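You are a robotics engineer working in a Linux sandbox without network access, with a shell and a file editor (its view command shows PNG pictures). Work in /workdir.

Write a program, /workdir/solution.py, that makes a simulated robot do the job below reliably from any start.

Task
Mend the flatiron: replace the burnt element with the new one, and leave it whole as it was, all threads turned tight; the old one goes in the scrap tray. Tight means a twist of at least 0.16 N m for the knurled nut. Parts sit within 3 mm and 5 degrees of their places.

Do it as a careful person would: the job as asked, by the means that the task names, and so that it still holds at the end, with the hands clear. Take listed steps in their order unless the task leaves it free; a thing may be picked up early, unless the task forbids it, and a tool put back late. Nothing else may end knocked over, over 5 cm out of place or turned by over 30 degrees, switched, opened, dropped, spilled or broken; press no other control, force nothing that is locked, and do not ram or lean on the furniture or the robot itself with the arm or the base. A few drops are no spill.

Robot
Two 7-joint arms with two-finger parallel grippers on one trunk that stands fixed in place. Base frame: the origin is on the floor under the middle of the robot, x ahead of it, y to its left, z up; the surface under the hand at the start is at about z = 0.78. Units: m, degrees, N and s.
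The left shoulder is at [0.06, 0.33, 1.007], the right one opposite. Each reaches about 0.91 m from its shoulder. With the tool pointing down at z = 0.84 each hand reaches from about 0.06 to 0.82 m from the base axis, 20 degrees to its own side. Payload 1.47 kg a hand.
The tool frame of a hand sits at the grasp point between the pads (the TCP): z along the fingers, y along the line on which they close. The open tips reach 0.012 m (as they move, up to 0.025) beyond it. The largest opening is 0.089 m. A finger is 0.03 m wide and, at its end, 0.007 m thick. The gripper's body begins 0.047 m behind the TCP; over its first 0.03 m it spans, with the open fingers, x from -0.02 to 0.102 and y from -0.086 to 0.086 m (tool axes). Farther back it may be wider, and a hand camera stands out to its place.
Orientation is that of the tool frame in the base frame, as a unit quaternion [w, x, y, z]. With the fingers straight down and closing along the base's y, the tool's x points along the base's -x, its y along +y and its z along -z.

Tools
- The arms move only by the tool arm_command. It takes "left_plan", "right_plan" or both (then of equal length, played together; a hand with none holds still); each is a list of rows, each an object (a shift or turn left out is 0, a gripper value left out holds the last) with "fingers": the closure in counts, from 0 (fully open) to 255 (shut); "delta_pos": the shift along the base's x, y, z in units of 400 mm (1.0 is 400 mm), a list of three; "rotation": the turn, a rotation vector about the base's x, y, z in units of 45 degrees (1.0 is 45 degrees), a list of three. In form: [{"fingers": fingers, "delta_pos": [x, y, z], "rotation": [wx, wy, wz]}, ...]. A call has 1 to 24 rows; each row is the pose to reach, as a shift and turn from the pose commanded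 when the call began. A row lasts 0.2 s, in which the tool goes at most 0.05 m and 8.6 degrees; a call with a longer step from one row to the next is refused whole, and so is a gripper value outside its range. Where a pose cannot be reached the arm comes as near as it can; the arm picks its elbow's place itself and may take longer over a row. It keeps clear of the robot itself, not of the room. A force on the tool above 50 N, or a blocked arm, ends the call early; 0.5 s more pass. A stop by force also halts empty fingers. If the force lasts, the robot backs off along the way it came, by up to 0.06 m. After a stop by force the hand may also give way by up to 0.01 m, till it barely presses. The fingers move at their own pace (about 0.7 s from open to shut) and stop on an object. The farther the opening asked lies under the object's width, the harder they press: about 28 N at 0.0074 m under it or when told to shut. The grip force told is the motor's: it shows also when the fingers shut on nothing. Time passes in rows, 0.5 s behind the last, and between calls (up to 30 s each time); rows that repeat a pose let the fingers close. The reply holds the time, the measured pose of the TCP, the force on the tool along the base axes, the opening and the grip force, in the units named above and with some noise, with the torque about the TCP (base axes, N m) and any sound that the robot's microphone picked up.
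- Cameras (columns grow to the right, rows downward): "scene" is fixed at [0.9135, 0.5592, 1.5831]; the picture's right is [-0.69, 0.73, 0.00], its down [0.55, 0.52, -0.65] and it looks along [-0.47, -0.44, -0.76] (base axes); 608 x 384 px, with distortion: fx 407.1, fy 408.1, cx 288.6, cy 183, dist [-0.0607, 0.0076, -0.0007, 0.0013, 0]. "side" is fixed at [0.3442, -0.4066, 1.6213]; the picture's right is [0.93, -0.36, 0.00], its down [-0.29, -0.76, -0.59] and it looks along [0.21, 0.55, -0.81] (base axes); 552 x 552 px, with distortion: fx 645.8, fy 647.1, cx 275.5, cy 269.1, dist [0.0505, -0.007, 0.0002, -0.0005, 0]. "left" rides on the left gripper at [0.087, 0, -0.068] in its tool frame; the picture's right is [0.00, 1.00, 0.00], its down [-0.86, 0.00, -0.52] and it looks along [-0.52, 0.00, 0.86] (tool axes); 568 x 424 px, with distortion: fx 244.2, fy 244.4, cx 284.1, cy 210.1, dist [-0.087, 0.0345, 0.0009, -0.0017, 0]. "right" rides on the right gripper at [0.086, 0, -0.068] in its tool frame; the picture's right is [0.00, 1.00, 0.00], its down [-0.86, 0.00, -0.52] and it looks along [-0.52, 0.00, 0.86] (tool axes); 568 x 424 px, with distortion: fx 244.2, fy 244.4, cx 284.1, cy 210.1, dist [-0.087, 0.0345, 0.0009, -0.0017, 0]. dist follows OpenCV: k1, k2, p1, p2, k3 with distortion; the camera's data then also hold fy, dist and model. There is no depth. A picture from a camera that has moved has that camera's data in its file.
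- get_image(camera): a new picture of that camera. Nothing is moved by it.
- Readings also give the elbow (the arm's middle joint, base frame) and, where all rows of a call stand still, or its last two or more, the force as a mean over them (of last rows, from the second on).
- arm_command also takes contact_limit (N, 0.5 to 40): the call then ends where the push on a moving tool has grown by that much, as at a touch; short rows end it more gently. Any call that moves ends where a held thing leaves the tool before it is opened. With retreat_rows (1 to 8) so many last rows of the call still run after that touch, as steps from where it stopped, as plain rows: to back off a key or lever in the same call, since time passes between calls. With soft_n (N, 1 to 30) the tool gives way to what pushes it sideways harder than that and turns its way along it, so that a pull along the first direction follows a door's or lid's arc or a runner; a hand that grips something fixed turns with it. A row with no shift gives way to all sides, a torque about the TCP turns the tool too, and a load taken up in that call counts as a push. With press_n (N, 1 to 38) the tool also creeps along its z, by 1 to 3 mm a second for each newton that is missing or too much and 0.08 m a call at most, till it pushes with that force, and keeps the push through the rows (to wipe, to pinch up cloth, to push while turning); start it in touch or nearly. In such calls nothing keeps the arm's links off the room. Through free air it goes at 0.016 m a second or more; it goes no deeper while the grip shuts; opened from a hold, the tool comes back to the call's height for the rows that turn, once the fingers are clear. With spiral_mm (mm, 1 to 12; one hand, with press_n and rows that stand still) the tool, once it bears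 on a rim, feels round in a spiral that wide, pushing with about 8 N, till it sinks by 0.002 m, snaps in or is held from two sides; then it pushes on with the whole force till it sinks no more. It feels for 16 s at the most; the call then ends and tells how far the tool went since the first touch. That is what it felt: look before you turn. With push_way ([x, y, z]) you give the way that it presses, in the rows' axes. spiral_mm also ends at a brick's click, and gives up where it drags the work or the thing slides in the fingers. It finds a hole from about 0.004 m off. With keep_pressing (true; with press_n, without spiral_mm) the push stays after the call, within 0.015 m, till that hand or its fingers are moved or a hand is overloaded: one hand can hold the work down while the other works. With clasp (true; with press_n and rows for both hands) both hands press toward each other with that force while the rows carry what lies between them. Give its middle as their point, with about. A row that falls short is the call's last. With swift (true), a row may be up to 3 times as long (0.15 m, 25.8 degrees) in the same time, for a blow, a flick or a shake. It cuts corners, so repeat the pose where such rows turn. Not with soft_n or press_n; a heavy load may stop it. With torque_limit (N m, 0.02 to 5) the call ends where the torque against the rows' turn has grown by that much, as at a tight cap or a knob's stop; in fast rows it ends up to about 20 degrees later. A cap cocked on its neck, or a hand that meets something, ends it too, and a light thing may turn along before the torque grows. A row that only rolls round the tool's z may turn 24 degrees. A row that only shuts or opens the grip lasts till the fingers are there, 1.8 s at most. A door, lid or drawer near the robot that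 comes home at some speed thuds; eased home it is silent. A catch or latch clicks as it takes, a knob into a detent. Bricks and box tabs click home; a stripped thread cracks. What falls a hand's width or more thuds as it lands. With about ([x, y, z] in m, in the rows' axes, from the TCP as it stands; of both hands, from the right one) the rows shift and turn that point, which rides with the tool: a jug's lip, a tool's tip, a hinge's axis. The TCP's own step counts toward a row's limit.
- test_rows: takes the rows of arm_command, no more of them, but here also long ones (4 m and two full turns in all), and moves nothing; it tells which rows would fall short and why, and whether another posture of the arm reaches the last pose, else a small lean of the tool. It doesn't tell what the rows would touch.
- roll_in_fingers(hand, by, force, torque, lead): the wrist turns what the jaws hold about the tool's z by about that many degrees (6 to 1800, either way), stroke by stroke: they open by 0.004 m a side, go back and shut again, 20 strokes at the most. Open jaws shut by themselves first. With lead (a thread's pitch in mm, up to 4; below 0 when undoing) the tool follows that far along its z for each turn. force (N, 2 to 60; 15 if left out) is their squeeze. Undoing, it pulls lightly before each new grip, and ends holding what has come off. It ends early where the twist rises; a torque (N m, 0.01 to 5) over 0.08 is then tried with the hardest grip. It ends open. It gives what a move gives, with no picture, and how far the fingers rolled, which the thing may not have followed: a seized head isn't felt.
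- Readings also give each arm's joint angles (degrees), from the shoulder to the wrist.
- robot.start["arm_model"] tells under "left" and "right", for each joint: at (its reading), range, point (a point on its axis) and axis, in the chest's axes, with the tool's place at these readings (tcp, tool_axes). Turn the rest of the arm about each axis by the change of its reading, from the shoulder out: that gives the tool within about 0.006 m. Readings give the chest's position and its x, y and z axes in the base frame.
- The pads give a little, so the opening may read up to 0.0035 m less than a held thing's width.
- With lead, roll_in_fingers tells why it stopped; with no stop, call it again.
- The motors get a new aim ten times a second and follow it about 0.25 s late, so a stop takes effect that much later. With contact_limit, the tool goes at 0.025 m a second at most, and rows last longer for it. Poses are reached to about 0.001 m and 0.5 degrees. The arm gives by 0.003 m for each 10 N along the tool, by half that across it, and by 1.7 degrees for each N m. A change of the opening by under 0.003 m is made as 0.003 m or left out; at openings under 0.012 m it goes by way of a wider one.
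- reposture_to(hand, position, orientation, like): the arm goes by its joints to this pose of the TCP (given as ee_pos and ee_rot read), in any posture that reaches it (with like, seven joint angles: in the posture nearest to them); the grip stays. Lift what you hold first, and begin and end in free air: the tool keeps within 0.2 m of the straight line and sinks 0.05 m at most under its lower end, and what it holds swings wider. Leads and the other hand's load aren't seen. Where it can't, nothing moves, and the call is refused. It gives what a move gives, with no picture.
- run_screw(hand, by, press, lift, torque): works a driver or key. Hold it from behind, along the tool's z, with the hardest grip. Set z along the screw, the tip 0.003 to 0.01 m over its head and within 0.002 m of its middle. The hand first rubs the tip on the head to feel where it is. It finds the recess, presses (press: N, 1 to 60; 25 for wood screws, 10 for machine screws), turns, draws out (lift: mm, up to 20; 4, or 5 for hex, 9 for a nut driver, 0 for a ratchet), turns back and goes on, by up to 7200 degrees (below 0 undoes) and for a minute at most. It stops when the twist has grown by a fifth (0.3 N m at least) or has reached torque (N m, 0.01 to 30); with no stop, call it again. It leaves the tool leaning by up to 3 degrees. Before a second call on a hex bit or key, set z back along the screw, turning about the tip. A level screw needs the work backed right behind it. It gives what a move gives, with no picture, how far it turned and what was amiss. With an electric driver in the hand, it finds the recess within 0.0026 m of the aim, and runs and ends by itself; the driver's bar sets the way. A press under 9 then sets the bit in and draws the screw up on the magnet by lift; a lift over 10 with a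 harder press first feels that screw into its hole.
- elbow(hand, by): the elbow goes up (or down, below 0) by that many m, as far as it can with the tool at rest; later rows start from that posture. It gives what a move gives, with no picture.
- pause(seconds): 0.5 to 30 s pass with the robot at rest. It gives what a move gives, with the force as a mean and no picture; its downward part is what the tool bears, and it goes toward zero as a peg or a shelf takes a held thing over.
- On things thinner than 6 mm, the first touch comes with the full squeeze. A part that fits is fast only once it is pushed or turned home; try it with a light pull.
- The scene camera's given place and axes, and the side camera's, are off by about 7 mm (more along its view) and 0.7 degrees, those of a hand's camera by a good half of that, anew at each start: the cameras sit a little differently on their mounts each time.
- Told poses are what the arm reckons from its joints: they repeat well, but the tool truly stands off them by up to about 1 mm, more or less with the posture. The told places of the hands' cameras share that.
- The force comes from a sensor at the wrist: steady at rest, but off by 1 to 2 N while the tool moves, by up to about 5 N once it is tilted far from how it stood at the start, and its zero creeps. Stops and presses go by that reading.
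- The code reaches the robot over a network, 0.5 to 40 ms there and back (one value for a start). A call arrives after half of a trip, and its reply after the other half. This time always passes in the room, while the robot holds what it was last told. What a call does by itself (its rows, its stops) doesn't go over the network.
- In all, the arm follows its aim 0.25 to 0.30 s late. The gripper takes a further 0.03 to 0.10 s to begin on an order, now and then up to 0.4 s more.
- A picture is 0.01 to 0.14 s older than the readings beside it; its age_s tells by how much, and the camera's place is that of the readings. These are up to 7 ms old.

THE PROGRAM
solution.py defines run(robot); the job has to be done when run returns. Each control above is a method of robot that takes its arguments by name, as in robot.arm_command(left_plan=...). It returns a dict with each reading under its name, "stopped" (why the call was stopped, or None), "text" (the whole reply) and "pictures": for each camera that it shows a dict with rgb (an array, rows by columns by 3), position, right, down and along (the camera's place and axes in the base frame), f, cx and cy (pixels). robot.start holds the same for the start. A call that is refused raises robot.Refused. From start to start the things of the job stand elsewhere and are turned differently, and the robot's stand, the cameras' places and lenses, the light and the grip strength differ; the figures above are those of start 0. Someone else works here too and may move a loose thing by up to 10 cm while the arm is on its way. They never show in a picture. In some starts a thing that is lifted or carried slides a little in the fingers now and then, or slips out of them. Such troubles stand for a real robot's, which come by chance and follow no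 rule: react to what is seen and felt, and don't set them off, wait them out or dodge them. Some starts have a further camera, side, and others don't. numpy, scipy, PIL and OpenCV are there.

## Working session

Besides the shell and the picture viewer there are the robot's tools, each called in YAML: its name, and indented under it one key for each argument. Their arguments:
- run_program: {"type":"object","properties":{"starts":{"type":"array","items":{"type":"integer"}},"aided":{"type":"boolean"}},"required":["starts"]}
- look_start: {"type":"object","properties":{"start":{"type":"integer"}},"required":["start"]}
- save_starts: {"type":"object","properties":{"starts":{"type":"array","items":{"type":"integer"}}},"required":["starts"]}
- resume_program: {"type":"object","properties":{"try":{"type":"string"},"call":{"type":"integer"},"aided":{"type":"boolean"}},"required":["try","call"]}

Start 0 reads:
time_s: 0.0
left_ee_pos: [0.4187, 0.3622, 1.0895]
left_ee_rot: [-0.001, 0.001, 1.0, -0.001]
left_force: [0.0, 0.0, 0.0]
left_ft_torque: [0.0, 0.0, 0.0]
left_opening: 0.0887
left_grasp_force: 0.1
left_joint angles: [-52.1, -29.4, 35.1, 118.4, 16.5, 86.6, 158.3]
left_elbow: [0.0188, 0.2278, 1.283]
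right_ee_pos: [0.388, -0.0562, 1.1217]
right_ee_rot: [0.0, 0.002, 1.0, 0.001]
right_force: [0.0, 0.0, 0.0]
right_ft_torque: [0.0, 0.0, 0.0]
right_opening: 0.0887
right_grasp_force: 0.1
right_joint angles: [34.6, -9.1, 4.7, 101.4, 0.8, 87.6, -140.7]
right_elbow: [0.062, -0.3231, 1.3048]
chest position: [0.0, 0.0001, 1.0069]
chest axes: [[1.0, -0.0002, 0.0], [0.0002, 1.0, 0.0], [0.0, 0.0, 1.0]]
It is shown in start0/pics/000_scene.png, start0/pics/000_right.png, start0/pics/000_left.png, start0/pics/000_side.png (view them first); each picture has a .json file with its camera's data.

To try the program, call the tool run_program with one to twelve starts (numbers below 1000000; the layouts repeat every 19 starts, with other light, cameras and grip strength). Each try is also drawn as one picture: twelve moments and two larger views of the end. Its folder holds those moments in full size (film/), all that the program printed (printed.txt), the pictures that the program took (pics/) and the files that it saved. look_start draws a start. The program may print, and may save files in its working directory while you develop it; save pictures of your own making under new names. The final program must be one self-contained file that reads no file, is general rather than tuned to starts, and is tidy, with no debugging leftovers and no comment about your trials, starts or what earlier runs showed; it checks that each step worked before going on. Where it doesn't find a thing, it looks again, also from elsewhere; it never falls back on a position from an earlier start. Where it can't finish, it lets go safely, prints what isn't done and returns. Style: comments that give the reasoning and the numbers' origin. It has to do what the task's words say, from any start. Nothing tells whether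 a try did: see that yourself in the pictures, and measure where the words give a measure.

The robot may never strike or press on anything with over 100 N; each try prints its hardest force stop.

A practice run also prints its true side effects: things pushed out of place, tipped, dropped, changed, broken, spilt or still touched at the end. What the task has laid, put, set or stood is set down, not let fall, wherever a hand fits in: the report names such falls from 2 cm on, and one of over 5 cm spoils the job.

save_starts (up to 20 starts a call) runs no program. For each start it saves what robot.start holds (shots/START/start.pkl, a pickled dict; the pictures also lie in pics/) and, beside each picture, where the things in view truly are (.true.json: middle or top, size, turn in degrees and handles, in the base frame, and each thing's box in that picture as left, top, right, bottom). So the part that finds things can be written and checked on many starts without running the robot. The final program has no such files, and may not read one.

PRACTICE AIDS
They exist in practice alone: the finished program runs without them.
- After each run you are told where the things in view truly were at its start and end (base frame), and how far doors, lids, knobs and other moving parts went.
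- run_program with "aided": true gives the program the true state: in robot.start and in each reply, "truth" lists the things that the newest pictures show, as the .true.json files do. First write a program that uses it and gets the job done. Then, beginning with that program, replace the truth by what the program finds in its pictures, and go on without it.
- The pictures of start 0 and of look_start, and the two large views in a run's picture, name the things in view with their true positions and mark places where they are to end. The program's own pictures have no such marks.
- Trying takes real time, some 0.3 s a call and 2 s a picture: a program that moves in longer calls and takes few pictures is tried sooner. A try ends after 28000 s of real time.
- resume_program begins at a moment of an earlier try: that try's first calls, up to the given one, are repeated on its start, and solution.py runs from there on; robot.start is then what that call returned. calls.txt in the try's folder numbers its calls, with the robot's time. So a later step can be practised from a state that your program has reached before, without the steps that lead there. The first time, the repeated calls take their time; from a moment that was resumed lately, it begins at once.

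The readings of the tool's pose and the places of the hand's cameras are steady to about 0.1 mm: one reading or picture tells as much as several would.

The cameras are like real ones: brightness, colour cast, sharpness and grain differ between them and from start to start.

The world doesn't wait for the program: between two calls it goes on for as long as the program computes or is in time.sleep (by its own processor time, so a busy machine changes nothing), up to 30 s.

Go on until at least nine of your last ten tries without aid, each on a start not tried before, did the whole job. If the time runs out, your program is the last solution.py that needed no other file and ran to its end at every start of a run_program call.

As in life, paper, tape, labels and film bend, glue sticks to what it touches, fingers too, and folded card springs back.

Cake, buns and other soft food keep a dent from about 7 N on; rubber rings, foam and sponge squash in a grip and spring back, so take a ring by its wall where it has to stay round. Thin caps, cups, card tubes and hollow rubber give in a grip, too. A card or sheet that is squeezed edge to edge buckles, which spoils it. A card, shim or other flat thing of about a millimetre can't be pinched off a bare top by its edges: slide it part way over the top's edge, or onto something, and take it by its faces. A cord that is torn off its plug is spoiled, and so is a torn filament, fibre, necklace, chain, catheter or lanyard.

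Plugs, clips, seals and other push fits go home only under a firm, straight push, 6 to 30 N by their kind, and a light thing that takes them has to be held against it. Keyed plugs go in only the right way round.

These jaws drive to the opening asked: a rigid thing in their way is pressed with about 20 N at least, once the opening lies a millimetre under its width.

```bash
cd /workdir; ls -laR . | head -60; cat start0/pics/*.json | head -150; nproc; free -g; python3 -V; pip list 2>/dev/null
```

```text
.:
total 16
drwxr-xr-x  4 agent agent 4096 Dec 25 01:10 .
drwxr-xr-x 22 root  root  4096 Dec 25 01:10 ..
drwxr-xr-x  2 agent agent 4096 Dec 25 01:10 pics
drwxr-xr-x  3 agent agent 4096 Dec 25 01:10 start0

./pics:
total 8
drwxr-xr-x 2 agent agent 4096 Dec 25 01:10 .
drwxr-xr-x 4 agent agent 4096 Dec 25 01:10 ..

./start0:
total 12
drwxr-xr-x 3 agent agent 4096 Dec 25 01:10 .
drwxr-xr-x 4 agent agent 4096 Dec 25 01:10 ..
drwxr-xr-x 2 agent agent 4096 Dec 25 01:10 pics

./start0/pics:
total 1556
drwxr-xr-x 2 agent agent   4096 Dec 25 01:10 .
drwxr-xr-x 3 agent agent   4096 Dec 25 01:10 ..
-rw-r--r-- 1 agent agent    275 Jan  1  1970 000_left.json
-rw-r--r-- 1 agent agent 375407 Jan  1  1970 000_left.png
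-rw-r--r-- 1 agent agent    272 Jan  1  1970 000_right.json
-rw-r--r-- 1 agent agent 399188 Jan  1  1970 000_right.png
-rw-r--r-- 1 agent agent    275 Jan  1  1970 000_scene.json
-rw-r--r-- 1 agent agent 364323 Jan  1  1970 000_scene.png
-rw-r--r-- 1 agent agent    276 Jan  1  1970 000_side.json
-rw-r--r-- 1 agent agent 423568 Jan  1  1970 000_side.png
{"position": [0.3328, 0.3621, 1.1578], "right": [0.0021, 1.0, -0.0029], "down": [0.8563, -0.0003, 0.5165], "along": [0.5165, -0.0036, -0.8563], "f": 244.2, "cx": 284.1, "cy": 210.1, "fy": 244.4, "dist": [-0.087, 0.0345, 0.0009, -0.0017, 0], "model": "radial", "age_s": 0.035}{"position": [0.3022, -0.0573, 1.1881], "right": [0.0032, 1.0, 0.0004], "down": [0.855, -0.003, 0.5185], "along": [0.5185, -0.0013, -0.855], "f": 244.2, "cx": 284.1, "cy": 210.1, "fy": 244.4, "dist": [-0.087, 0.0345, 0.0009, -0.0017, 0], "model": "radial", "age_s": 0.014}{"position": [0.9135, 0.5592, 1.5831], "right": [-0.687, 0.7266, 0.0], "down": [0.5541, 0.5238, -0.647], "along": [-0.4701, -0.4445, -0.7625], "f": 407.1, "cx": 288.6, "cy": 183.0, "fy": 408.1, "dist": [-0.0607, 0.0076, -0.0007, 0.0013, 0], "model": "radial", "age_s": 0.013}{"position": [0.3442, -0.4066, 1.6213], "right": [0.9334, -0.359, 0.0], "down": [-0.2907, -0.7558, -0.5868], "along": [0.2106, 0.5477, -0.8097], "f": 645.8, "cx": 275.5, "cy": 269.1, "fy": 647.1, "dist": [0.0505, -0.007, 0.0002, -0.0005, 0], "model": "radial", "age_s": 0.025}2
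               total        used        free      shared  buff/cache   available
Mem:               3           0           3           0           0           3
Swap:              0           0           0
Python 3.13.15
```

View /workdir/start0/pics/000_scene.png

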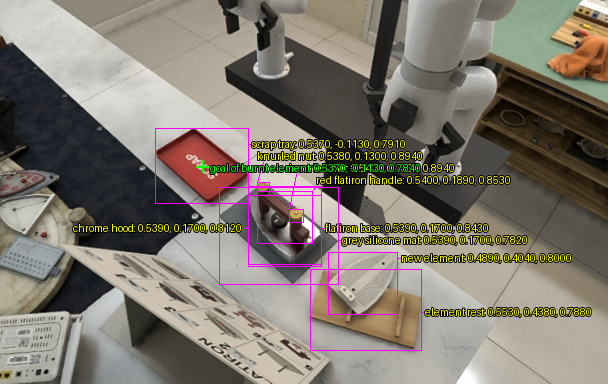

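View /workdir/start0/pics/000_right.png

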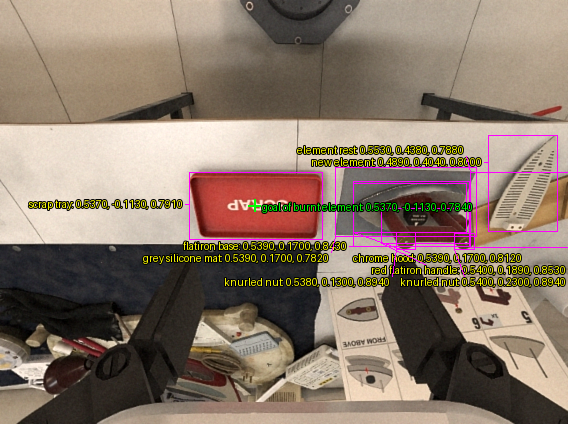

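View /workdir/start0/pics/000_left.png

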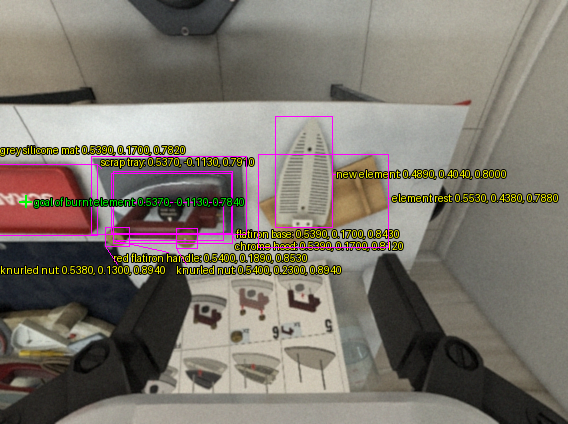

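View /workdir/start0/pics/000_side.png

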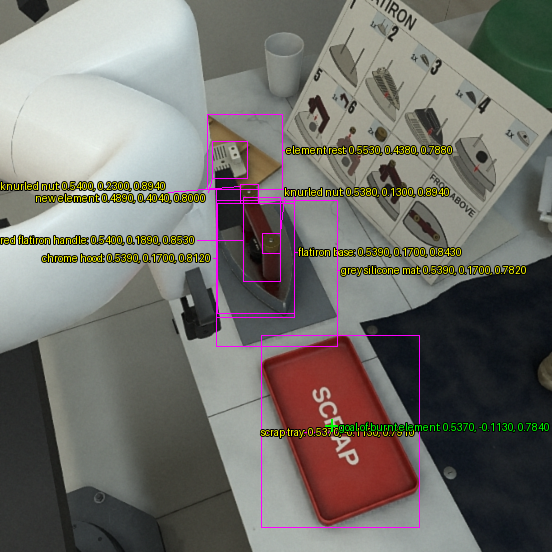

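save_starts:
  starts: [0,1,2,3,4,5,6,7,8,9,10,11,12,13,14,15,16,17,18]

```text
shots/0: start.pkl, pics/000_scene.true.json, pics/000_right.true.json, pics/000_left.true.json, pics/000_side.true.json
shots/1: start.pkl, pics/000_scene.true.json, pics/000_right.true.json, pics/000_left.true.json, pics/000_side.true.json
shots/2: start.pkl, pics/000_scene.true.json, pics/000_right.true.json, pics/000_left.true.json, pics/000_side.true.json
shots/3: start.pkl, pics/000_scene.true.json, pics/000_right.true.json, pics/000_left.true.json, pics/000_side.true.json
shots/4: start.pkl, pics/000_scene.true.json, pics/000_right.true.json, pics/000_left.true.json, pics/000_side.true.json
shots/5: start.pkl, pics/000_scene.true.json, pics/000_right.true.json, pics/000_left.true.json, pics/000_side.true.json
shots/6: start.pkl, pics/000_scene.true.json, pics/000_right.true.json, pics/000_left.true.json, pics/000_side.true.json
shots/7: start.pkl, pics/000_scene.true.json, pics/000_right.true.json, pics/000_left.true.json, pics/000_side.true.json
shots/8: start.pkl, pics/000_scene.true.json, pics/000_right.true.json, pics/000_left.true.json, pics/000_side.true.json
shots/9: start.pkl, pics/000_scene.true.json, pics/000_right.true.json, pics/000_left.true.json, pics/000_side.true.json
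shots/10: start.pkl, pics/000_scene.true.json, pics/000_right.true.json, pics/000_left.true.json, pics/000_side.true.json
shots/11: start.pkl, pics/000_scene.true.json, pics/000_right.true.json, pics/000_left.true.json, pics/000_side.true.json
shots/12: start.pkl, pics/000_scene.true.json, pics/000_right.true.json, pics/000_left.true.json, pics/000_side.true.json
shots/13: start.pkl, pics/000_scene.true.json, pics/000_right.true.json, pics/000_left.true.json, pics/000_side.true.json
shots/14: start.pkl, pics/000_scene.true.json, pics/000_right.true.json, pics/000_left.true.json, pics/000_side.true.json
shots/15: start.pkl, pics/000_scene.true.json, pics/000_right.true.json, pics/000_left.true.json, pics/000_side.true.json
shots/16: start.pkl, pics/000_scene.true.json, pics/000_right.true.json, pics/000_left.true.json, pics/000_side.true.json
shots/17: start.pkl, pics/000_scene.true.json, pics/000_right.true.json, pics/000_left.true.json, pics/000_side.true.json
shots/18: start.pkl, pics/000_scene.true.json, pics/000_right.true.json, pics/000_left.true.json, pics/000_side.true.json
```

```bash
cd /workdir; ls shots/0 shots/0/pics; cat shots/0/pics/000_scene.true.json; echo; python3 -c "
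import pickle
d=pickle.load(open('shots/0/start.pkl','rb'))
for k,v in d.items():
    if k=='pictures':
        for c,p in v.items(): print(c,{a:(b if a!='rgb' else b.shape) for a,b in p.items()})
    else: print(k,repr(v))
"; python3 -c "
import numpy, scipy, cv2, PIL
print(numpy.__version__, scipy.__version__, cv2.__version__, PIL.__version__)
try:
    import matplotlib; print('mpl')
except Exception as e: print(e)
"; which gcc g++ cc
```

```text
shots/0:
pics
start.pkl

shots/0/pics:
000_left.json
000_left.png
000_left.true.json
000_right.json
000_right.png
000_right.true.json
000_scene.json
000_scene.png
000_scene.true.json
000_side.json
000_side.png
000_side.true.json
{"time_s": 0.0, "things": [{"name": "flatiron base", "centre": [0.539, 0.17, 0.843], "size": [0.199, 0.108, 0.118], "yaw": -91.0, "tilt": 0, "foot_top_z": [0.784, 0.902], "box": [248, 186, 321, 266]}, {"name": "new element", "centre": [0.489, 0.404, 0.8], "size": [0.183, 0.094, 0.016], "yaw": 176.0, "tilt": 8, "foot_top_z": [0.777, 0.822], "box": [328, 252, 397, 314]}, {"name": "chrome hood", "centre": [0.539, 0.17, 0.812], "size": [0.198, 0.107, 0.04], "yaw": -91.0, "tilt": 0, "foot_top_z": [0.792, 0.832], "box": [248, 195, 321, 264]}, {"name": "red flatiron handle", "centre": [0.54, 0.189, 0.853], "size": [0.145, 0.026, 0.07], "yaw": -91.0, "tilt": 0, "foot_top_z": [0.818, 0.888], "box": [257, 191, 312, 243]}, {"name": "knurled nut", "centre": [0.54, 0.23, 0.894], "size": [0.026, 0.025, 0.012], "yaw": -91.0, "tilt": 0, "foot_top_z": [0.888, 0.9], "box": [289, 209, 303, 222]}, {"name": "knurled nut", "centre": [0.538, 0.13, 0.894], "size": [0.026, 0.025, 0.012], "yaw": -91.0, "tilt": 0, "foot_top_z": [0.888, 0.9], "box": [257, 182, 269, 195]}, {"name": "scrap", "top": [0.537, -0.113, 0.784], "size":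 [0.229, 0.129], "yaw": -91.0}, {"name": "element rest", "centre": [0.553, 0.438, 0.788], "size": [0.21, 0.11, 0.016], "yaw": -65.0, "tilt": 0, "foot_top_z": [0.78, 0.796], "box": [310, 269, 421, 350]}, {"name": "scrap tray", "centre": [0.537, -0.113, 0.791], "size": [0.235, 0.135, 0.022], "yaw": -91.0, "tilt": 0, "foot_top_z": [0.78, 0.802], "box": [155, 128, 248, 203]}, {"name": "grey silicone mat", "centre": [0.539, 0.17, 0.782], "size": [0.25, 0.15, 0.004], "yaw": -91.0, "tilt": 0, "foot_top_z": [0.78, 0.784], "box": [219, 187, 338, 284]}]}
stopped None
text 'time_s: 0.0\nleft_ee_pos: [0.4187, 0.3622, 1.0895]\nleft_ee_rot: [-0.001, 0.001, 1.0, -0.001]\nleft_force: [0.0, 0.0, 0.0]\nleft_ft_torque: [0.0, 0.0, 0.0]\nleft_opening: 0.0887\nleft_grasp_force: 0.1\nleft_joint angles: [-52.1, -29.4, 35.1, 118.4, 16.5, 86.6, 158.3]\nleft_elbow: [0.0188, 0.2278, 1.283]\nright_ee_pos: [0.388, -0.0562, 1.1217]\nright_ee_rot: [0.0, 0.002, 1.0, 0.001]\nright_force: [0.0, 0.0, 0.0]\nright_ft_torque: [0.0, 0.0, 0.0]\nright_opening: 0.0887\nright_grasp_force: 0.1\nright_joint angles: [34.6, -9.1, 4.7, 101.4, 0.8, 87.6, -140.7]\nright_elbow: [0.062, -0.3231, 1.3048]\nchest position: [0.0, 0.0001, 1.0069]\nchest axes: [[1.0, -0.0002, 0.0], [0.0002, 1.0, 0.0], [0.0, 0.0, 1.0]]'
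time_s 0.0
left_ee_pos [0.4187, 0.3622, 1.0895]
left_ee_rot [-0.001, 0.001, 1.0, -0.001]
left_force [0.0, 0.0, 0.0]
left_ft_torque [0.0, 0.0, 0.0]
left_opening 0.0887
left_grasp_force 0.1
left_joint angles [-52.1, -29.4, 35.1, 118.4, 16.5, 86.6, 158.3]
left_elbow [0.0188, 0.2278, 1.283]
right_ee_pos [0.388, -0.0562, 1.1217]
right_ee_rot [0.0, 0.002, 1.0, 0.001]
right_force [0.0, 0.0, 0.0]
right_ft_torque [0.0, 0.0, 0.0]
right_opening 0.0887
right_grasp_force 0.1
right_joint angles [34.6, -9.1, 4.7, 101.4, 0.8, 87.6, -140.7]
right_elbow [0.062, -0.3231, 1.3048]
chest position [0.0, 0.0001, 1.0069]
chest axes [[1.0, -0.0002, 0.0], [0.0002, 1.0, 0.0], [0.0, 0.0, 1.0]]
scene {'position': array([0.9135, 0.5592, 1.5831]), 'right': array([-0.687 ,  0.7266,  0.    ]), 'down': array([ 0.5541,  0.5238, -0.647 ]), 'along': array([-0.4701, -0.4445, -0.7625]), 'f': 407.1, 'cx': 288.6, 'cy': 183.0, 'fy': 408.1, 'dist': array([-0.0607,  0.0076, -0.0007,  0.0013,  0.    ]), 'model': 'radial', 'age_s': 0.013, 'rgb': (384, 608, 3)}
right {'position': array([ 0.3022, -0.0573,  1.1881]), 'right': array([3.2e-03, 1.0e+00, 4.0e-04]), 'down': array([ 0.855 , -0.003 ,  0.5185]), 'along': array([ 0.5185, -0.0013, -0.855 ]), 'f': 244.2, 'cx': 284.1, 'cy': 210.1, 'fy': 244.4, 'dist': array([-0.087 ,  0.0345,  0.0009, -0.0017,  0.    ]), 'model': 'radial', 'age_s': 0.014, 'rgb': (424, 568, 3)}
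left {'position': array([0.3328, 0.3621, 1.1578]), 'right': array([ 0.0021,  1.    , -0.0029]), 'down': array([ 8.563e-01, -3.000e-04,  5.165e-01]), 'along': array([ 0.5165, -0.0036, -0.8563]), 'f': 244.2, 'cx': 284.1, 'cy': 210.1, 'fy': 244.4, 'dist': array([-0.087 ,  0.0345,  0.0009, -0.0017,  0.    ]), 'model': 'radial', 'age_s': 0.035, 'rgb': (424, 568, 3)}
side {'position': array([ 0.3442, -0.4066,  1.6213]), 'right': array([ 0.9334, -0.359 ,  0.    ]), 'down': array([-0.2907, -0.7558, -0.5868]), 'along': array([ 0.2106,  0.5477, -0.8097]), 'f': 645.8, 'cx': 275.5, 'cy': 269.1, 'fy': 647.1, 'dist': array([ 0.0505, -0.007 ,  0.0002, -0.0005,  0.    ]), 'model': 'radial', 'age_s': 0.025, 'rgb': (552, 552, 3)}
arm_model {'left': {'at': [-52.09, -29.39, 35.13, 118.41, 16.47, 86.64, 158.3], 'range': [[-175.0, 175.0], [-116.0, 118.0], [-175.0, 175.0], [-3.0, 181.0], [-175.0, 175.0], [-95.0, 178.0], [-175.0, 175.0]], 'point': [[0.06, 0.33, 0.0], [0.06, 0.33, 0.0], [-0.0284, 0.2166, 0.2553], [0.0185, 0.2275, 0.2764], [0.3486, 0.3348, 0.3295], [0.3486, 0.3348, 0.3295], [0.419, 0.3626, 0.2323]], 'axis': [[0.0, 0.0, -1.0], [-0.7889, 0.6145, 0.0], [0.3016, 0.3872, -0.8713], [-0.3372, 0.8981, 0.2824], [-0.9279, -0.3677, 0.0615], [-0.3684, 0.9297, -0.0005], [0.0024, 0.0015, 1.0]], 'slides': [False, False, False, False, False, False, False], 'tcp': [0.4187, 0.3624, 0.0825], 'tool_axes': [[-1.0, 0.0015, 0.0024], [0.0015, 1.0, -0.0015], [-0.0024, -0.0015, -1.0]]}, 'right': {'at': [34.58, -9.1, 4.65, 101.37, 0.81, 87.62, -140.7], 'range': [[-175.0, 175.0], [-116.0, 118.0], [-175.0, 175.0], [-3.0, 181.0], [-175.0, 175.0], [-95.0, 178.0], [-175.0, 175.0]], 'point': [[0.06, -0.33, 0.0], [0.06, -0.33, 0.0], [0.0218, -0.3563, 0.2893], [0.062, -0.3235, 0.2976], [0.3291, -0.1047, 0.3613], [0.3291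, -0.1047, 0.3613], [0.3881, -0.0565, 0.2644]], 'axis': [[0.0, 0.0, 1.0], [-0.5676, 0.8233, 0.0], [-0.1302, -0.0898, 0.9874], [-0.6317, 0.7751, -0.0128], [0.7749, 0.6308, -0.0401], [-0.6313, 0.7756, 0.0014], [0.0002, 0.002, -1.0]], 'slides': [False, False, False, False, False, False, False], 'tcp': [0.3881, -0.0562, 0.1146], 'tool_axes': [[-1.0, 0.0027, -0.0002], [0.0027, 1.0, 0.002], [0.0002, 0.002, -1.0]]}}
2.3.5 1.16.1 4.12.0 12.3.0
No module named 'matplotlib'which: no gcc in (/usr/local/sbin:/usr/local/bin:/usr/sbin:/usr/bin:/sbin:/bin)
which: no g++ in (/usr/local/sbin:/usr/local/bin:/usr/sbin:/usr/bin:/sbin:/bin)
which: no cc in (/usr/local/sbin:/usr/local/bin:/usr/sbin:/usr/bin:/sbin:/bin)
```

```bash
cd /workdir; python3 -c "
import pickle,json,glob
for s in range(19):
    d=pickle.load(open(f'shots/{s}/start.pkl','rb'))
    print('==',s,list(d['pictures']),d['left_ee_pos'],d['right_ee_pos'],d['chest position'], {c:(p['rgb'].shape[:2],p['f']) for c,p in d['pictures'].items()})
    seen={}
    for f in glob.glob(f'shots/{s}/pics/*.true.json'):
        for t in json.load(open(f))['things']:
            seen[(t['name'],tuple(t.get('centre',t.get('top'))))]=t
    for k,t in sorted(seen.items()):
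        print('   ',t['name'],k[1],t['size'],t['yaw'],t.get('tilt'),t.get('foot_top_z'), {a:b for a,b in t.items() if a not in ('name','centre','top','size','yaw','tilt','foot_top_z','box')} or '')
"
```

```text
== 0 ['scene', 'right', 'left', 'side'] [0.4187, 0.3622, 1.0895] [0.388, -0.0562, 1.1217] [0.0, 0.0001, 1.0069] {'scene': ((384, 608), 407.1), 'right': ((424, 568), 244.2), 'left': ((424, 568), 244.2), 'side': ((552, 552), 645.8)}
    chrome hood (0.539, 0.17, 0.812) [0.198, 0.107, 0.04] -91.0 0 [0.792, 0.832] 
    element rest (0.553, 0.438, 0.788) [0.21, 0.11, 0.016] -65.0 0 [0.78, 0.796] 
    flatiron base (0.539, 0.17, 0.843) [0.199, 0.108, 0.118] -91.0 0 [0.784, 0.902] 
    grey silicone mat (0.539, 0.17, 0.782) [0.25, 0.15, 0.004] -91.0 0 [0.78, 0.784] 
    knurled nut (0.538, 0.13, 0.894) [0.026, 0.025, 0.012] -91.0 0 [0.888, 0.9] 
    knurled nut (0.54, 0.23, 0.894) [0.026, 0.025, 0.012] -91.0 0 [0.888, 0.9] 
    new element (0.489, 0.404, 0.8) [0.183, 0.094, 0.016] 176.0 8 [0.777, 0.822] 
    red flatiron handle (0.54, 0.189, 0.853) [0.145, 0.026, 0.07] -91.0 0 [0.818, 0.888] 
    scrap (0.537, -0.113, 0.784) [0.229, 0.129] -91.0 None None 
    scrap tray (0.537, -0.113, 0.791) [0.235, 0.135, 0.022] -91.0 0 [0.78, 0.802] 
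== 1 ['scene', 'right', 'left', 'side'] [0.3292, 0.2124, 1.1527] [0.3768, -0.106, 1.1311] [-0.0003, -0.0, 1.0071] {'scene': ((384, 608), 479.3), 'right': ((424, 568), 244.2), 'left': ((424, 568), 244.2), 'side': ((552, 552), 639.5)}
    chrome hood (0.667, 0.179, 0.812) [0.198, 0.107, 0.04] -81.0 0 [0.792, 0.832] 
    flatiron base (0.667, 0.179, 0.843) [0.199, 0.108, 0.118] -81.0 0 [0.784, 0.902] 
    knurled nut (0.657, 0.238, 0.894) [0.026, 0.025, 0.012] -81.0 0 [0.888, 0.9] 
    knurled nut (0.674, 0.139, 0.894) [0.026, 0.025, 0.012] -81.0 0 [0.888, 0.9] 
    new element (0.609, 0.426, 0.801) [0.183, 0.094, 0.016] 139.0 6 [0.782, 0.82] 
    red flatiron handle (0.664, 0.198, 0.853) [0.145, 0.026, 0.07] -81.0 0 [0.818, 0.888] 
    scrap (0.628, -0.1, 0.784) [0.229, 0.129] -80.0 None None 
    scrap tray (0.628, -0.1, 0.791) [0.235, 0.135, 0.022] -80.0 0 [0.78, 0.802] 
== 2 ['scene', 'right', 'left', 'side'] [0.3781, 0.267, 1.0711] [0.3891, -0.0431, 1.0558] [-0.0001, 0.0001, 1.0069] {'scene': ((384, 608), 404.0), 'right': ((424, 568), 244.2), 'left': ((424, 568), 244.2), 'side': ((552, 552), 722.9)}
    chrome hood (0.731, 0.202, 0.812) [0.198, 0.107, 0.04] -93.0 0 [0.792, 0.832] 
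    flatiron base (0.731, 0.202, 0.843) [0.199, 0.108, 0.118] -93.0 0 [0.784, 0.902] 
    knurled nut (0.729, 0.161, 0.894) [0.026, 0.025, 0.012] -93.0 0 [0.888, 0.9] 
    knurled nut (0.734, 0.261, 0.894) [0.026, 0.025, 0.012] -93.0 0 [0.888, 0.9] 
    new element (0.702, 0.558, 0.804) [0.183, 0.094, 0.016] 164.0 0 [0.796, 0.813] 
    red flatiron handle (0.732, 0.221, 0.853) [0.145, 0.026, 0.07] -93.0 0 [0.818, 0.888] 
    scrap (0.692, -0.136, 0.784) [0.229, 0.129] -76.0 None None 
    scrap tray (0.692, -0.136, 0.791) [0.235, 0.135, 0.022] -76.0 0 [0.78, 0.802] 
== 3 ['scene', 'right', 'left', 'side'] [0.4173, 0.2731, 1.0789] [0.3837, -0.0777, 1.0729] [0.0001, 0.0001, 1.0071] {'scene': ((384, 608), 442.4), 'right': ((424, 568), 244.2), 'left': ((424, 568), 244.2), 'side': ((552, 552), 745.0)}
    chrome hood (0.607, 0.152, 0.812) [0.198, 0.107, 0.04] -104.0 0 [0.792, 0.832] 
    element rest (0.621, 0.443, 0.788) [0.21, 0.11, 0.016] -73.0 0 [0.78, 0.796] 
    flatiron base (0.607, 0.152, 0.843) [0.199, 0.108, 0.118] -104.0 0 [0.784, 0.902] 
    grey silicone mat (0.607, 0.152, 0.782) [0.25, 0.15, 0.004] -104.0 0 [0.78, 0.784] 
    knurled nut (0.598, 0.113, 0.894) [0.026, 0.025, 0.012] -104.0 0 [0.888, 0.9] 
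    knurled nut (0.621, 0.21, 0.894) [0.026, 0.025, 0.012] -104.0 0 [0.888, 0.9] 
    new element (0.554, 0.41, 0.798) [0.183, 0.094, 0.016] 114.0 13 [0.777, 0.819] 
    red flatiron handle (0.612, 0.171, 0.853) [0.145, 0.026, 0.07] -104.0 0 [0.818, 0.888] 
    scrap (0.538, -0.157, 0.784) [0.229, 0.129] -98.0 None None 
    scrap tray (0.538, -0.157, 0.791) [0.235, 0.135, 0.022] -98.0 0 [0.78, 0.802] 
== 4 ['scene', 'right', 'left', 'side'] [0.3499, 0.3037, 1.1515] [0.3829, -0.0814, 1.1321] [-0.0001, 0.0001, 1.007] {'scene': ((384, 608), 412.4), 'right': ((424, 568), 244.2), 'left': ((424, 568), 244.2), 'side': ((552, 552), 660.8)}
    chrome hood (0.624, 0.218, 0.812) [0.198, 0.107, 0.04] -89.0 0 [0.792, 0.832] 
    flatiron base (0.624, 0.218, 0.843) [0.199, 0.108, 0.118] -89.0 0 [0.784, 0.902] 
    knurled nut (0.623, 0.278, 0.894) [0.026, 0.025, 0.012] -89.0 0 [0.888, 0.9] 
    knurled nut (0.624, 0.178, 0.894) [0.026, 0.025, 0.012] -89.0 0 [0.888, 0.9] 
    new element (0.584, 0.477, 0.802) [0.183, 0.094, 0.016] 145.0 6 [0.784, 0.82] 
    red flatiron handle (0.624, 0.237, 0.853) [0.145, 0.026, 0.07] -89.0 0 [0.818, 0.888] 
    scrap (0.636, -0.054, 0.784) [0.229, 0.129] -98.0 None None 
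    scrap tray (0.636, -0.054, 0.791) [0.235, 0.135, 0.022] -98.0 0 [0.78, 0.802] 
== 5 ['scene', 'right', 'left', 'side'] [0.3232, 0.2214, 1.1597] [0.3792, -0.0983, 1.1033] [-0.0001, -0.0001, 1.0071] {'scene': ((384, 608), 451.4), 'right': ((424, 568), 244.2), 'left': ((424, 568), 244.2), 'side': ((552, 552), 745.0)}
    chrome hood (0.641, 0.145, 0.812) [0.198, 0.107, 0.04] -61.0 0 [0.792, 0.832] 
    flatiron base (0.641, 0.145, 0.843) [0.199, 0.108, 0.118] -61.0 0 [0.784, 0.902] 
    knurled nut (0.613, 0.197, 0.894) [0.026, 0.025, 0.012] -61.0 0 [0.888, 0.9] 
    knurled nut (0.661, 0.109, 0.894) [0.026, 0.025, 0.012] -61.0 0 [0.888, 0.9] 
    new element (0.641, 0.389, 0.805) [0.183, 0.094, 0.016] -32.0 5 [0.788, 0.822] 
    red flatiron handle (0.632, 0.161, 0.853) [0.145, 0.026, 0.07] -61.0 0 [0.818, 0.888] 
    scrap (0.655, -0.186, 0.784) [0.229, 0.129] -82.0 None None 
    scrap tray (0.655, -0.186, 0.791) [0.235, 0.135, 0.022] -82.0 0 [0.78, 0.802] 
== 6 ['scene', 'right', 'left', 'side'] [0.4054, 0.2231, 1.0919] [0.3767, -0.1065, 1.1507] [-0.0, -0.0001, 1.007] {'scene': ((384, 608), 506.8), 'right': ((424, 568), 244.2), 'left': ((424, 568), 244.2), 'side': ((552, 552), 745.0)}
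    chrome hood (0.712, 0.124, 0.812) [0.198, 0.107, 0.04] -100.0 0 [0.792, 0.832] 
    flatiron base (0.712, 0.124, 0.843) [0.199, 0.108, 0.118] -100.0 0 [0.784, 0.902] 
    grey silicone mat (0.712, 0.124, 0.782) [0.25, 0.15, 0.004] -100.0 0 [0.78, 0.784] 
    knurled nut (0.705, 0.084, 0.894) [0.026, 0.025, 0.012] -100.0 0 [0.888, 0.9] 
    knurled nut (0.722, 0.183, 0.894) [0.026, 0.025, 0.012] -100.0 0 [0.888, 0.9] 
    new element (0.737, 0.375, 0.804) [0.183, 0.094, 0.016] -126.0 0 [0.796, 0.813] 
    red flatiron handle (0.715, 0.143, 0.853) [0.145, 0.026, 0.07] -100.0 0 [0.818, 0.888] 
    scrap (0.741, -0.152, 0.784) [0.229, 0.129] -90.0 None None 
== 7 ['scene', 'right', 'left', 'side'] [0.3248, 0.6304, 1.1027] [0.3826, -0.0841, 1.0989] [-0.0001, 0.0001, 1.007] {'scene': ((384, 608), 468.8), 'right': ((424, 568), 244.2), 'left': ((424, 568), 244.2), 'side': ((552, 552), 745.0)}
    chrome hood (0.611, 0.102, 0.812) [0.198, 0.107, 0.04] -74.0 0 [0.792, 0.832] 
    flatiron base (0.611, 0.102, 0.843) [0.199, 0.108, 0.118] -74.0 0 [0.784, 0.902] 
    grey silicone mat (0.611, 0.102, 0.782) [0.25, 0.15, 0.004] -74.0 0 [0.78, 0.784] 
    knurled nut (0.595, 0.159, 0.894) [0.026, 0.025, 0.012] -74.0 0 [0.888, 0.9] 
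    knurled nut (0.623, 0.063, 0.894) [0.026, 0.025, 0.012] -74.0 0 [0.888, 0.9] 
    new element (0.651, 0.438, 0.8) [0.183, 0.094, 0.016] 149.0 5 [0.784, 0.816] 
    red flatiron handle (0.606, 0.12, 0.853) [0.145, 0.026, 0.07] -74.0 0 [0.818, 0.888] 
    scrap (0.641, -0.238, 0.784) [0.229, 0.129] -85.0 None None 
    scrap tray (0.641, -0.238, 0.791) [0.235, 0.135, 0.022] -85.0 0 [0.78, 0.802] 
== 8 ['scene', 'right', 'left', 'side'] [0.4107, 0.3412, 1.0622] [0.3818, -0.087, 1.1117] [0.0001, -0.0001, 1.0071] {'scene': ((384, 608), 469.1), 'right': ((424, 568), 244.2), 'left': ((424, 568), 244.2), 'side': ((552, 552), 745.0)}
    chrome hood (0.641, 0.2, 0.812) [0.198, 0.107, 0.04] -99.0 0 [0.792, 0.832] 
    element rest (0.665, 0.488, 0.788) [0.21, 0.11, 0.016] -73.0 0 [0.78, 0.796] 
    flatiron base (0.641, 0.2, 0.843) [0.199, 0.108, 0.118] -99.0 0 [0.784, 0.902] 
    grey silicone mat (0.641, 0.2, 0.782) [0.25, 0.15, 0.004] -99.0 0 [0.78, 0.784] 
    knurled nut (0.635, 0.16, 0.894) [0.026, 0.025, 0.012] -99.0 0 [0.888, 0.9] 
    knurled nut (0.65, 0.259, 0.894) [0.026, 0.025, 0.012] -99.0 0 [0.888, 0.9] 
    new element (0.615, 0.516, 0.804) [0.183, 0.094, 0.016] 161.0 0 [0.796, 0.812] 
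    red flatiron handle (0.644, 0.219, 0.853) [0.145, 0.026, 0.07] -99.0 0 [0.818, 0.888] 
    scrap (0.603, -0.07, 0.784) [0.229, 0.129] -89.0 None None 
    scrap tray (0.603, -0.07, 0.791) [0.235, 0.135, 0.022] -89.0 0 [0.78, 0.802] 
== 9 ['scene', 'right', 'left', 'side'] [0.3868, 0.368, 1.0763] [0.319, -0.0317, 1.1519] [-0.0, -0.0, 1.007] {'scene': ((384, 608), 506.8), 'right': ((424, 568), 244.2), 'left': ((424, 568), 244.2), 'side': ((552, 552), 588.5)}
    chrome hood (0.586, 0.191, 0.812) [0.198, 0.107, 0.04] -70.0 0 [0.792, 0.832] 
    element rest (0.633, 0.482, 0.788) [0.21, 0.11, 0.016] -95.0 0 [0.78, 0.796] 
    flatiron base (0.586, 0.191, 0.843) [0.199, 0.108, 0.118] -70.0 0 [0.784, 0.902] 
    grey silicone mat (0.586, 0.191, 0.782) [0.25, 0.15, 0.004] -70.0 0 [0.78, 0.784] 
    knurled nut (0.566, 0.247, 0.894) [0.026, 0.025, 0.012] -70.0 0 [0.888, 0.9] 
    knurled nut (0.6, 0.153, 0.894) [0.026, 0.025, 0.012] -70.0 0 [0.888, 0.9] 
    new element (0.592, 0.486, 0.805) [0.183, 0.094, 0.016] -62.0 12 [0.779, 0.831] 
    red flatiron handle (0.58, 0.209, 0.853) [0.145, 0.026, 0.07] -70.0 0 [0.818, 0.888] 
    scrap (0.547, -0.097, 0.784) [0.229, 0.129] -88.0 None None 
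    scrap tray (0.547, -0.097, 0.791) [0.235, 0.135, 0.022] -88.0 0 [0.78, 0.802] 
== 10 ['scene', 'right', 'left', 'side'] [0.3898, 0.2497, 1.1556] [0.3778, -0.1029, 1.0968] [-0.0002, -0.0, 1.007] {'scene': ((384, 608), 506.8), 'right': ((424, 568), 244.2), 'left': ((424, 568), 244.2), 'side': ((552, 552), 608.8)}
    chrome hood (0.707, 0.108, 0.812) [0.198, 0.107, 0.04] -78.0 0 [0.792, 0.832] 
    flatiron base (0.707, 0.108, 0.843) [0.199, 0.108, 0.118] -78.0 0 [0.784, 0.902] 
    knurled nut (0.694, 0.167, 0.894) [0.026, 0.025, 0.012] -78.0 0 [0.888, 0.9] 
    knurled nut (0.715, 0.069, 0.894) [0.026, 0.025, 0.012] -78.0 0 [0.888, 0.9] 
    new element (0.697, 0.428, 0.804) [0.183, 0.094, 0.016] 152.0 0 [0.796, 0.812] 
    red flatiron handle (0.703, 0.127, 0.853) [0.145, 0.026, 0.07] -78.0 0 [0.818, 0.888] 
    scrap (0.746, -0.197, 0.784) [0.229, 0.129] -85.0 None None 
== 11 ['scene', 'right', 'left', 'side'] [0.3568, 0.1617, 1.1545] [0.3766, -0.1065, 1.1445] [0.0, -0.0, 1.007] {'scene': ((384, 608), 448.9), 'right': ((424, 568), 244.2), 'left': ((424, 568), 244.2), 'side': ((552, 552), 674.4)}
    chrome hood (0.523, 0.102, 0.812) [0.198, 0.107, 0.04] -93.0 0 [0.792, 0.832] 
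    flatiron base (0.523, 0.102, 0.843) [0.199, 0.108, 0.118] -93.0 0 [0.784, 0.902] 
    grey silicone mat (0.523, 0.102, 0.782) [0.25, 0.15, 0.004] -93.0 0 [0.78, 0.784] 
    knurled nut (0.521, 0.062, 0.894) [0.026, 0.025, 0.012] -93.0 0 [0.888, 0.9] 
    knurled nut (0.527, 0.161, 0.894) [0.026, 0.025, 0.012] -93.0 0 [0.888, 0.9] 
    new element (0.619, 0.405, 0.802) [0.183, 0.094, 0.016] -171.0 7 [0.788, 0.816] 
    red flatiron handle (0.525, 0.121, 0.853) [0.145, 0.026, 0.07] -93.0 0 [0.818, 0.888] 
    scrap (0.59, -0.216, 0.784) [0.229, 0.129] -80.0 None None 
    scrap tray (0.59, -0.216, 0.791) [0.235, 0.135, 0.022] -80.0 0 [0.78, 0.802] 
== 12 ['scene', 'right', 'left', 'side'] [0.3364, 0.2006, 1.1456] [0.3876, -0.0558, 1.1038] [0.0, 0.0001, 1.0068] {'scene': ((384, 608), 506.8), 'right': ((424, 568), 244.2), 'left': ((424, 568), 244.2), 'side': ((552, 552), 700.7)}
    chrome hood (0.584, 0.15, 0.812) [0.198, 0.107, 0.04] -97.0 0 [0.792, 0.832] 
    flatiron base (0.584, 0.15, 0.843) [0.199, 0.108, 0.118] -97.0 0 [0.784, 0.902] 
    grey silicone mat (0.584, 0.15, 0.782) [0.25, 0.15, 0.004] -97.0 0 [0.78, 0.784] 
    knurled nut (0.579, 0.11, 0.894) [0.026, 0.025, 0.012] -97.0 0 [0.888, 0.9] 
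    knurled nut (0.592, 0.209, 0.894) [0.026, 0.025, 0.012] -97.0 0 [0.888, 0.9] 
    new element (0.602, 0.522, 0.804) [0.183, 0.094, 0.016] 59.0 0 [0.796, 0.813] 
    red flatiron handle (0.587, 0.169, 0.853) [0.145, 0.026, 0.07] -97.0 0 [0.818, 0.888] 
    scrap (0.578, -0.128, 0.784) [0.229, 0.129] -90.0 None None 
    scrap tray (0.578, -0.128, 0.791) [0.235, 0.135, 0.022] -90.0 0 [0.78, 0.802] 
== 13 ['scene', 'right', 'left', 'side'] [0.3378, 0.1993, 1.1499] [0.3807, -0.0916, 1.0606] [-0.0002, 0.0001, 1.007] {'scene': ((384, 608), 429.1), 'right': ((424, 568), 244.2), 'left': ((424, 568), 244.2), 'side': ((552, 552), 584.2)}
    chrome hood (0.59, 0.087, 0.812) [0.198, 0.107, 0.04] -96.0 0 [0.792, 0.832] 
    flatiron base (0.59, 0.087, 0.843) [0.199, 0.108, 0.118] -96.0 0 [0.784, 0.902] 
    grey silicone mat (0.59, 0.087, 0.782) [0.25, 0.15, 0.004] -96.0 0 [0.78, 0.784] 
    knurled nut (0.586, 0.047, 0.894) [0.026, 0.025, 0.012] -96.0 0 [0.888, 0.9] 
    knurled nut (0.596, 0.146, 0.894) [0.026, 0.025, 0.012] -96.0 0 [0.888, 0.9] 
    new element (0.565, 0.359, 0.802) [0.183, 0.094, 0.016] 103.0 19 [0.778, 0.827] 
    red flatiron handle (0.592, 0.106, 0.853) [0.145, 0.026, 0.07] -96.0 0 [0.818, 0.888] 
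    scrap (0.572, -0.211, 0.784) [0.229, 0.129] -76.0 None None 
    scrap tray (0.572, -0.211, 0.791) [0.235, 0.135, 0.022] -76.0 0 [0.78, 0.802] 
== 14 ['scene', 'right', 'left', 'side'] [0.3528, 0.2994, 1.1208] [0.385, -0.0728, 1.0779] [0.0001, 0.0001, 1.0069] {'scene': ((384, 608), 506.8), 'right': ((424, 568), 244.2), 'left': ((424, 568), 244.2), 'side': ((552, 552), 745.0)}
    chrome hood (0.572, 0.194, 0.812) [0.198, 0.107, 0.04] -93.0 0 [0.792, 0.832] 
    flatiron base (0.572, 0.194, 0.843) [0.199, 0.108, 0.118] -93.0 0 [0.784, 0.902] 
    grey silicone mat (0.572, 0.194, 0.782) [0.25, 0.15, 0.004] -93.0 0 [0.78, 0.784] 
    knurled nut (0.57, 0.153, 0.894) [0.026, 0.025, 0.012] -93.0 0 [0.888, 0.9] 
    knurled nut (0.575, 0.253, 0.894) [0.026, 0.025, 0.012] -93.0 0 [0.888, 0.9] 
    new element (0.567, 0.517, 0.798) [0.183, 0.094, 0.016] -154.0 14 [0.773, 0.823] 
    red flatiron handle (0.573, 0.213, 0.853) [0.145, 0.026, 0.07] -93.0 0 [0.818, 0.888] 
    scrap (0.579, -0.135, 0.784) [0.229, 0.129] -92.0 None None 
    scrap tray (0.579, -0.135, 0.791) [0.235, 0.135, 0.022] -92.0 0 [0.78, 0.802] 
== 15 ['scene', 'right', 'left', 'side'] [0.3309, 0.2094, 1.1341] [0.3728, -0.12, 1.0719] [0.0002, 0.0, 1.007] {'scene': ((384, 608), 457.8), 'right': ((424, 568), 244.2), 'left': ((424, 568), 244.2), 'side': ((552, 552), 745.0)}
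    chrome hood (0.663, 0.079, 0.812) [0.198, 0.107, 0.04] -80.0 0 [0.792, 0.832] 
    flatiron base (0.663, 0.079, 0.843) [0.199, 0.108, 0.118] -80.0 0 [0.784, 0.902] 
    knurled nut (0.654, 0.137, 0.894) [0.026, 0.025, 0.012] -80.0 0 [0.888, 0.9] 
    knurled nut (0.67, 0.039, 0.894) [0.026, 0.025, 0.012] -80.0 0 [0.888, 0.9] 
    new element (0.663, 0.438, 0.804) [0.183, 0.094, 0.016] 98.0 0 [0.796, 0.813] 
    red flatiron handle (0.66, 0.097, 0.853) [0.145, 0.026, 0.07] -80.0 0 [0.818, 0.888] 
    scrap (0.652, -0.202, 0.784) [0.229, 0.129] -87.0 None None 
    scrap tray (0.652, -0.202, 0.791) [0.235, 0.135, 0.022] -87.0 0 [0.78, 0.802] 
== 16 ['scene', 'right', 'left', 'side'] [0.389, 0.2506, 1.125] [0.4862, -0.0836, 1.1237] [-0.0, 0.0001, 1.007] {'scene': ((384, 608), 506.8), 'right': ((424, 568), 244.2), 'left': ((424, 568), 244.2), 'side': ((552, 552), 636.6)}
    chrome hood (0.503, 0.144, 0.812) [0.198, 0.107, 0.04] -97.0 0 [0.792, 0.832] 
    element rest (0.58, 0.42, 0.788) [0.21, 0.11, 0.016] -94.0 0 [0.78, 0.796] 
    flatiron base (0.503, 0.144, 0.843) [0.199, 0.108, 0.118] -97.0 0 [0.784, 0.902] 
    grey silicone mat (0.503, 0.144, 0.782) [0.25, 0.15, 0.004] -97.0 0 [0.78, 0.784] 
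    knurled nut (0.498, 0.104, 0.894) [0.026, 0.025, 0.012] -97.0 0 [0.888, 0.9] 
    knurled nut (0.51, 0.203, 0.894) [0.026, 0.025, 0.012] -97.0 0 [0.888, 0.9] 
    new element (0.556, 0.356, 0.802) [0.183, 0.094, 0.016] -27.0 7 [0.786, 0.817] 
    red flatiron handle (0.505, 0.163, 0.853) [0.145, 0.026, 0.07] -97.0 0 [0.818, 0.888] 
    scrap (0.517, -0.143, 0.784) [0.229, 0.129] -98.0 None None 
    scrap tray (0.517, -0.143, 0.791) [0.235, 0.135, 0.022] -98.0 0 [0.78, 0.802] 
== 17 ['scene', 'right', 'left', 'side'] [0.4072, 0.3731, 1.084] [0.463, -0.0039, 1.0803] [0.0, 0.0001, 1.0068] {'scene': ((384, 608), 435.8), 'right': ((424, 568), 244.2), 'left': ((424, 568), 244.2), 'side': ((552, 552), 745.0)}
    chrome hood (0.683, 0.251, 0.812) [0.198, 0.107, 0.04] -79.0 0 [0.792, 0.832] 
    flatiron base (0.683, 0.251, 0.843) [0.199, 0.108, 0.118] -79.0 0 [0.784, 0.902] 
    grey silicone mat (0.683, 0.251, 0.782) [0.25, 0.15, 0.004] -79.0 0 [0.78, 0.784] 
    knurled nut (0.671, 0.309, 0.894) [0.026, 0.025, 0.012] -79.0 0 [0.888, 0.9] 
    knurled nut (0.691, 0.211, 0.894) [0.026, 0.025, 0.012] -79.0 0 [0.888, 0.9] 
    new element (0.683, 0.526, 0.803) [0.183, 0.094, 0.016] 55.0 12 [0.779, 0.827] 
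    red flatiron handle (0.679, 0.269, 0.853) [0.145, 0.026, 0.07] -79.0 0 [0.818, 0.888] 
    scrap (0.631, -0.085, 0.784) [0.229, 0.129] -95.0 None None 
    scrap tray (0.631, -0.085, 0.791) [0.235, 0.135, 0.022] -95.0 0 [0.78, 0.802] 
== 18 ['scene', 'right', 'left', 'side'] [0.4366, 0.4032, 1.1618] [0.4621, -0.0281, 1.1105] [0.0, -0.0001, 1.0069] {'scene': ((384, 608), 430.0), 'right': ((424, 568), 244.2), 'left': ((424, 568), 244.2), 'side': ((552, 552), 745.0)}
    chrome hood (0.603, 0.23, 0.812) [0.198, 0.107, 0.04] -103.0 0 [0.792, 0.832] 
    flatiron base (0.603, 0.23, 0.843) [0.199, 0.108, 0.118] -103.0 0 [0.784, 0.902] 
    grey silicone mat (0.603, 0.23, 0.782) [0.25, 0.15, 0.004] -103.0 0 [0.78, 0.784] 
    knurled nut (0.593, 0.19, 0.894) [0.026, 0.025, 0.012] -103.0 0 [0.888, 0.9] 
    knurled nut (0.616, 0.288, 0.894) [0.026, 0.025, 0.012] -103.0 0 [0.888, 0.9] 
    new element (0.631, 0.565, 0.804) [0.183, 0.094, 0.016] 112.0 0 [0.796, 0.812] 
    red flatiron handle (0.607, 0.248, 0.853) [0.145, 0.026, 0.07] -103.0 0 [0.818, 0.888] 
    scrap (0.63, -0.077, 0.784) [0.229, 0.129] -92.0 None None 
    scrap tray (0.63, -0.077, 0.791) [0.235, 0.135, 0.022] -92.0 0 [0.78, 0.802] 
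```

```bash
cd /workdir; mkdir -p dev v; cat > dev/mont.py <<'E'
import sys,cv2,numpy as np
def mont(files,out,cols=3,scale=1.0,crop=None):
    ims=[]
    for f in files:
        im=cv2.imread(f) if isinstance(f,str) else f
        if crop: im=im[crop[1]:crop[3],crop[0]:crop[2]]
        if scale!=1: im=cv2.resize(im,None,fx=scale,fy=scale,interpolation=cv2.INTER_CUBIC if scale>1 else cv2.INTER_AREA)
        ims.append(im)
    h=max(i.shape[0] for i in ims); w=max(i.shape[1] for i in ims)
    rows=(len(ims)+cols-1)//cols
    M=np.zeros((rows*h,cols*w,3),np.uint8)
    for k,i in enumerate(ims):
        M[k//cols*h:k//cols*h+i.shape[0],k%cols*w:k%cols*w+i.shape[1]]=i
    cv2.imwrite(out,M)
if __name__=='__main__':
    mont(sys.argv[4:],sys.argv[1],int(sys.argv[2]),float(sys.argv[3]))
E
python3 dev/mont.py v/a.png 4 0.8 $(for s in 1 2 3 4 5 6 7 8 9 10 11 12; do echo shots/$s/pics/000_scene.png; done)
python3 dev/mont.py v/b.png 4 0.8 $(for s in 1 2 3 4 5 6 7 8 9 10 11 12; do echo shots/$s/pics/000_left.png; done)
python3 -c "
import sys; sys.path.insert(0,'dev')
from mont import *
mont(['shots/0/pics/000_side.png'],'v/c.png',1,3.5,(270,0,552,300))"
```

```text
(no output)
```

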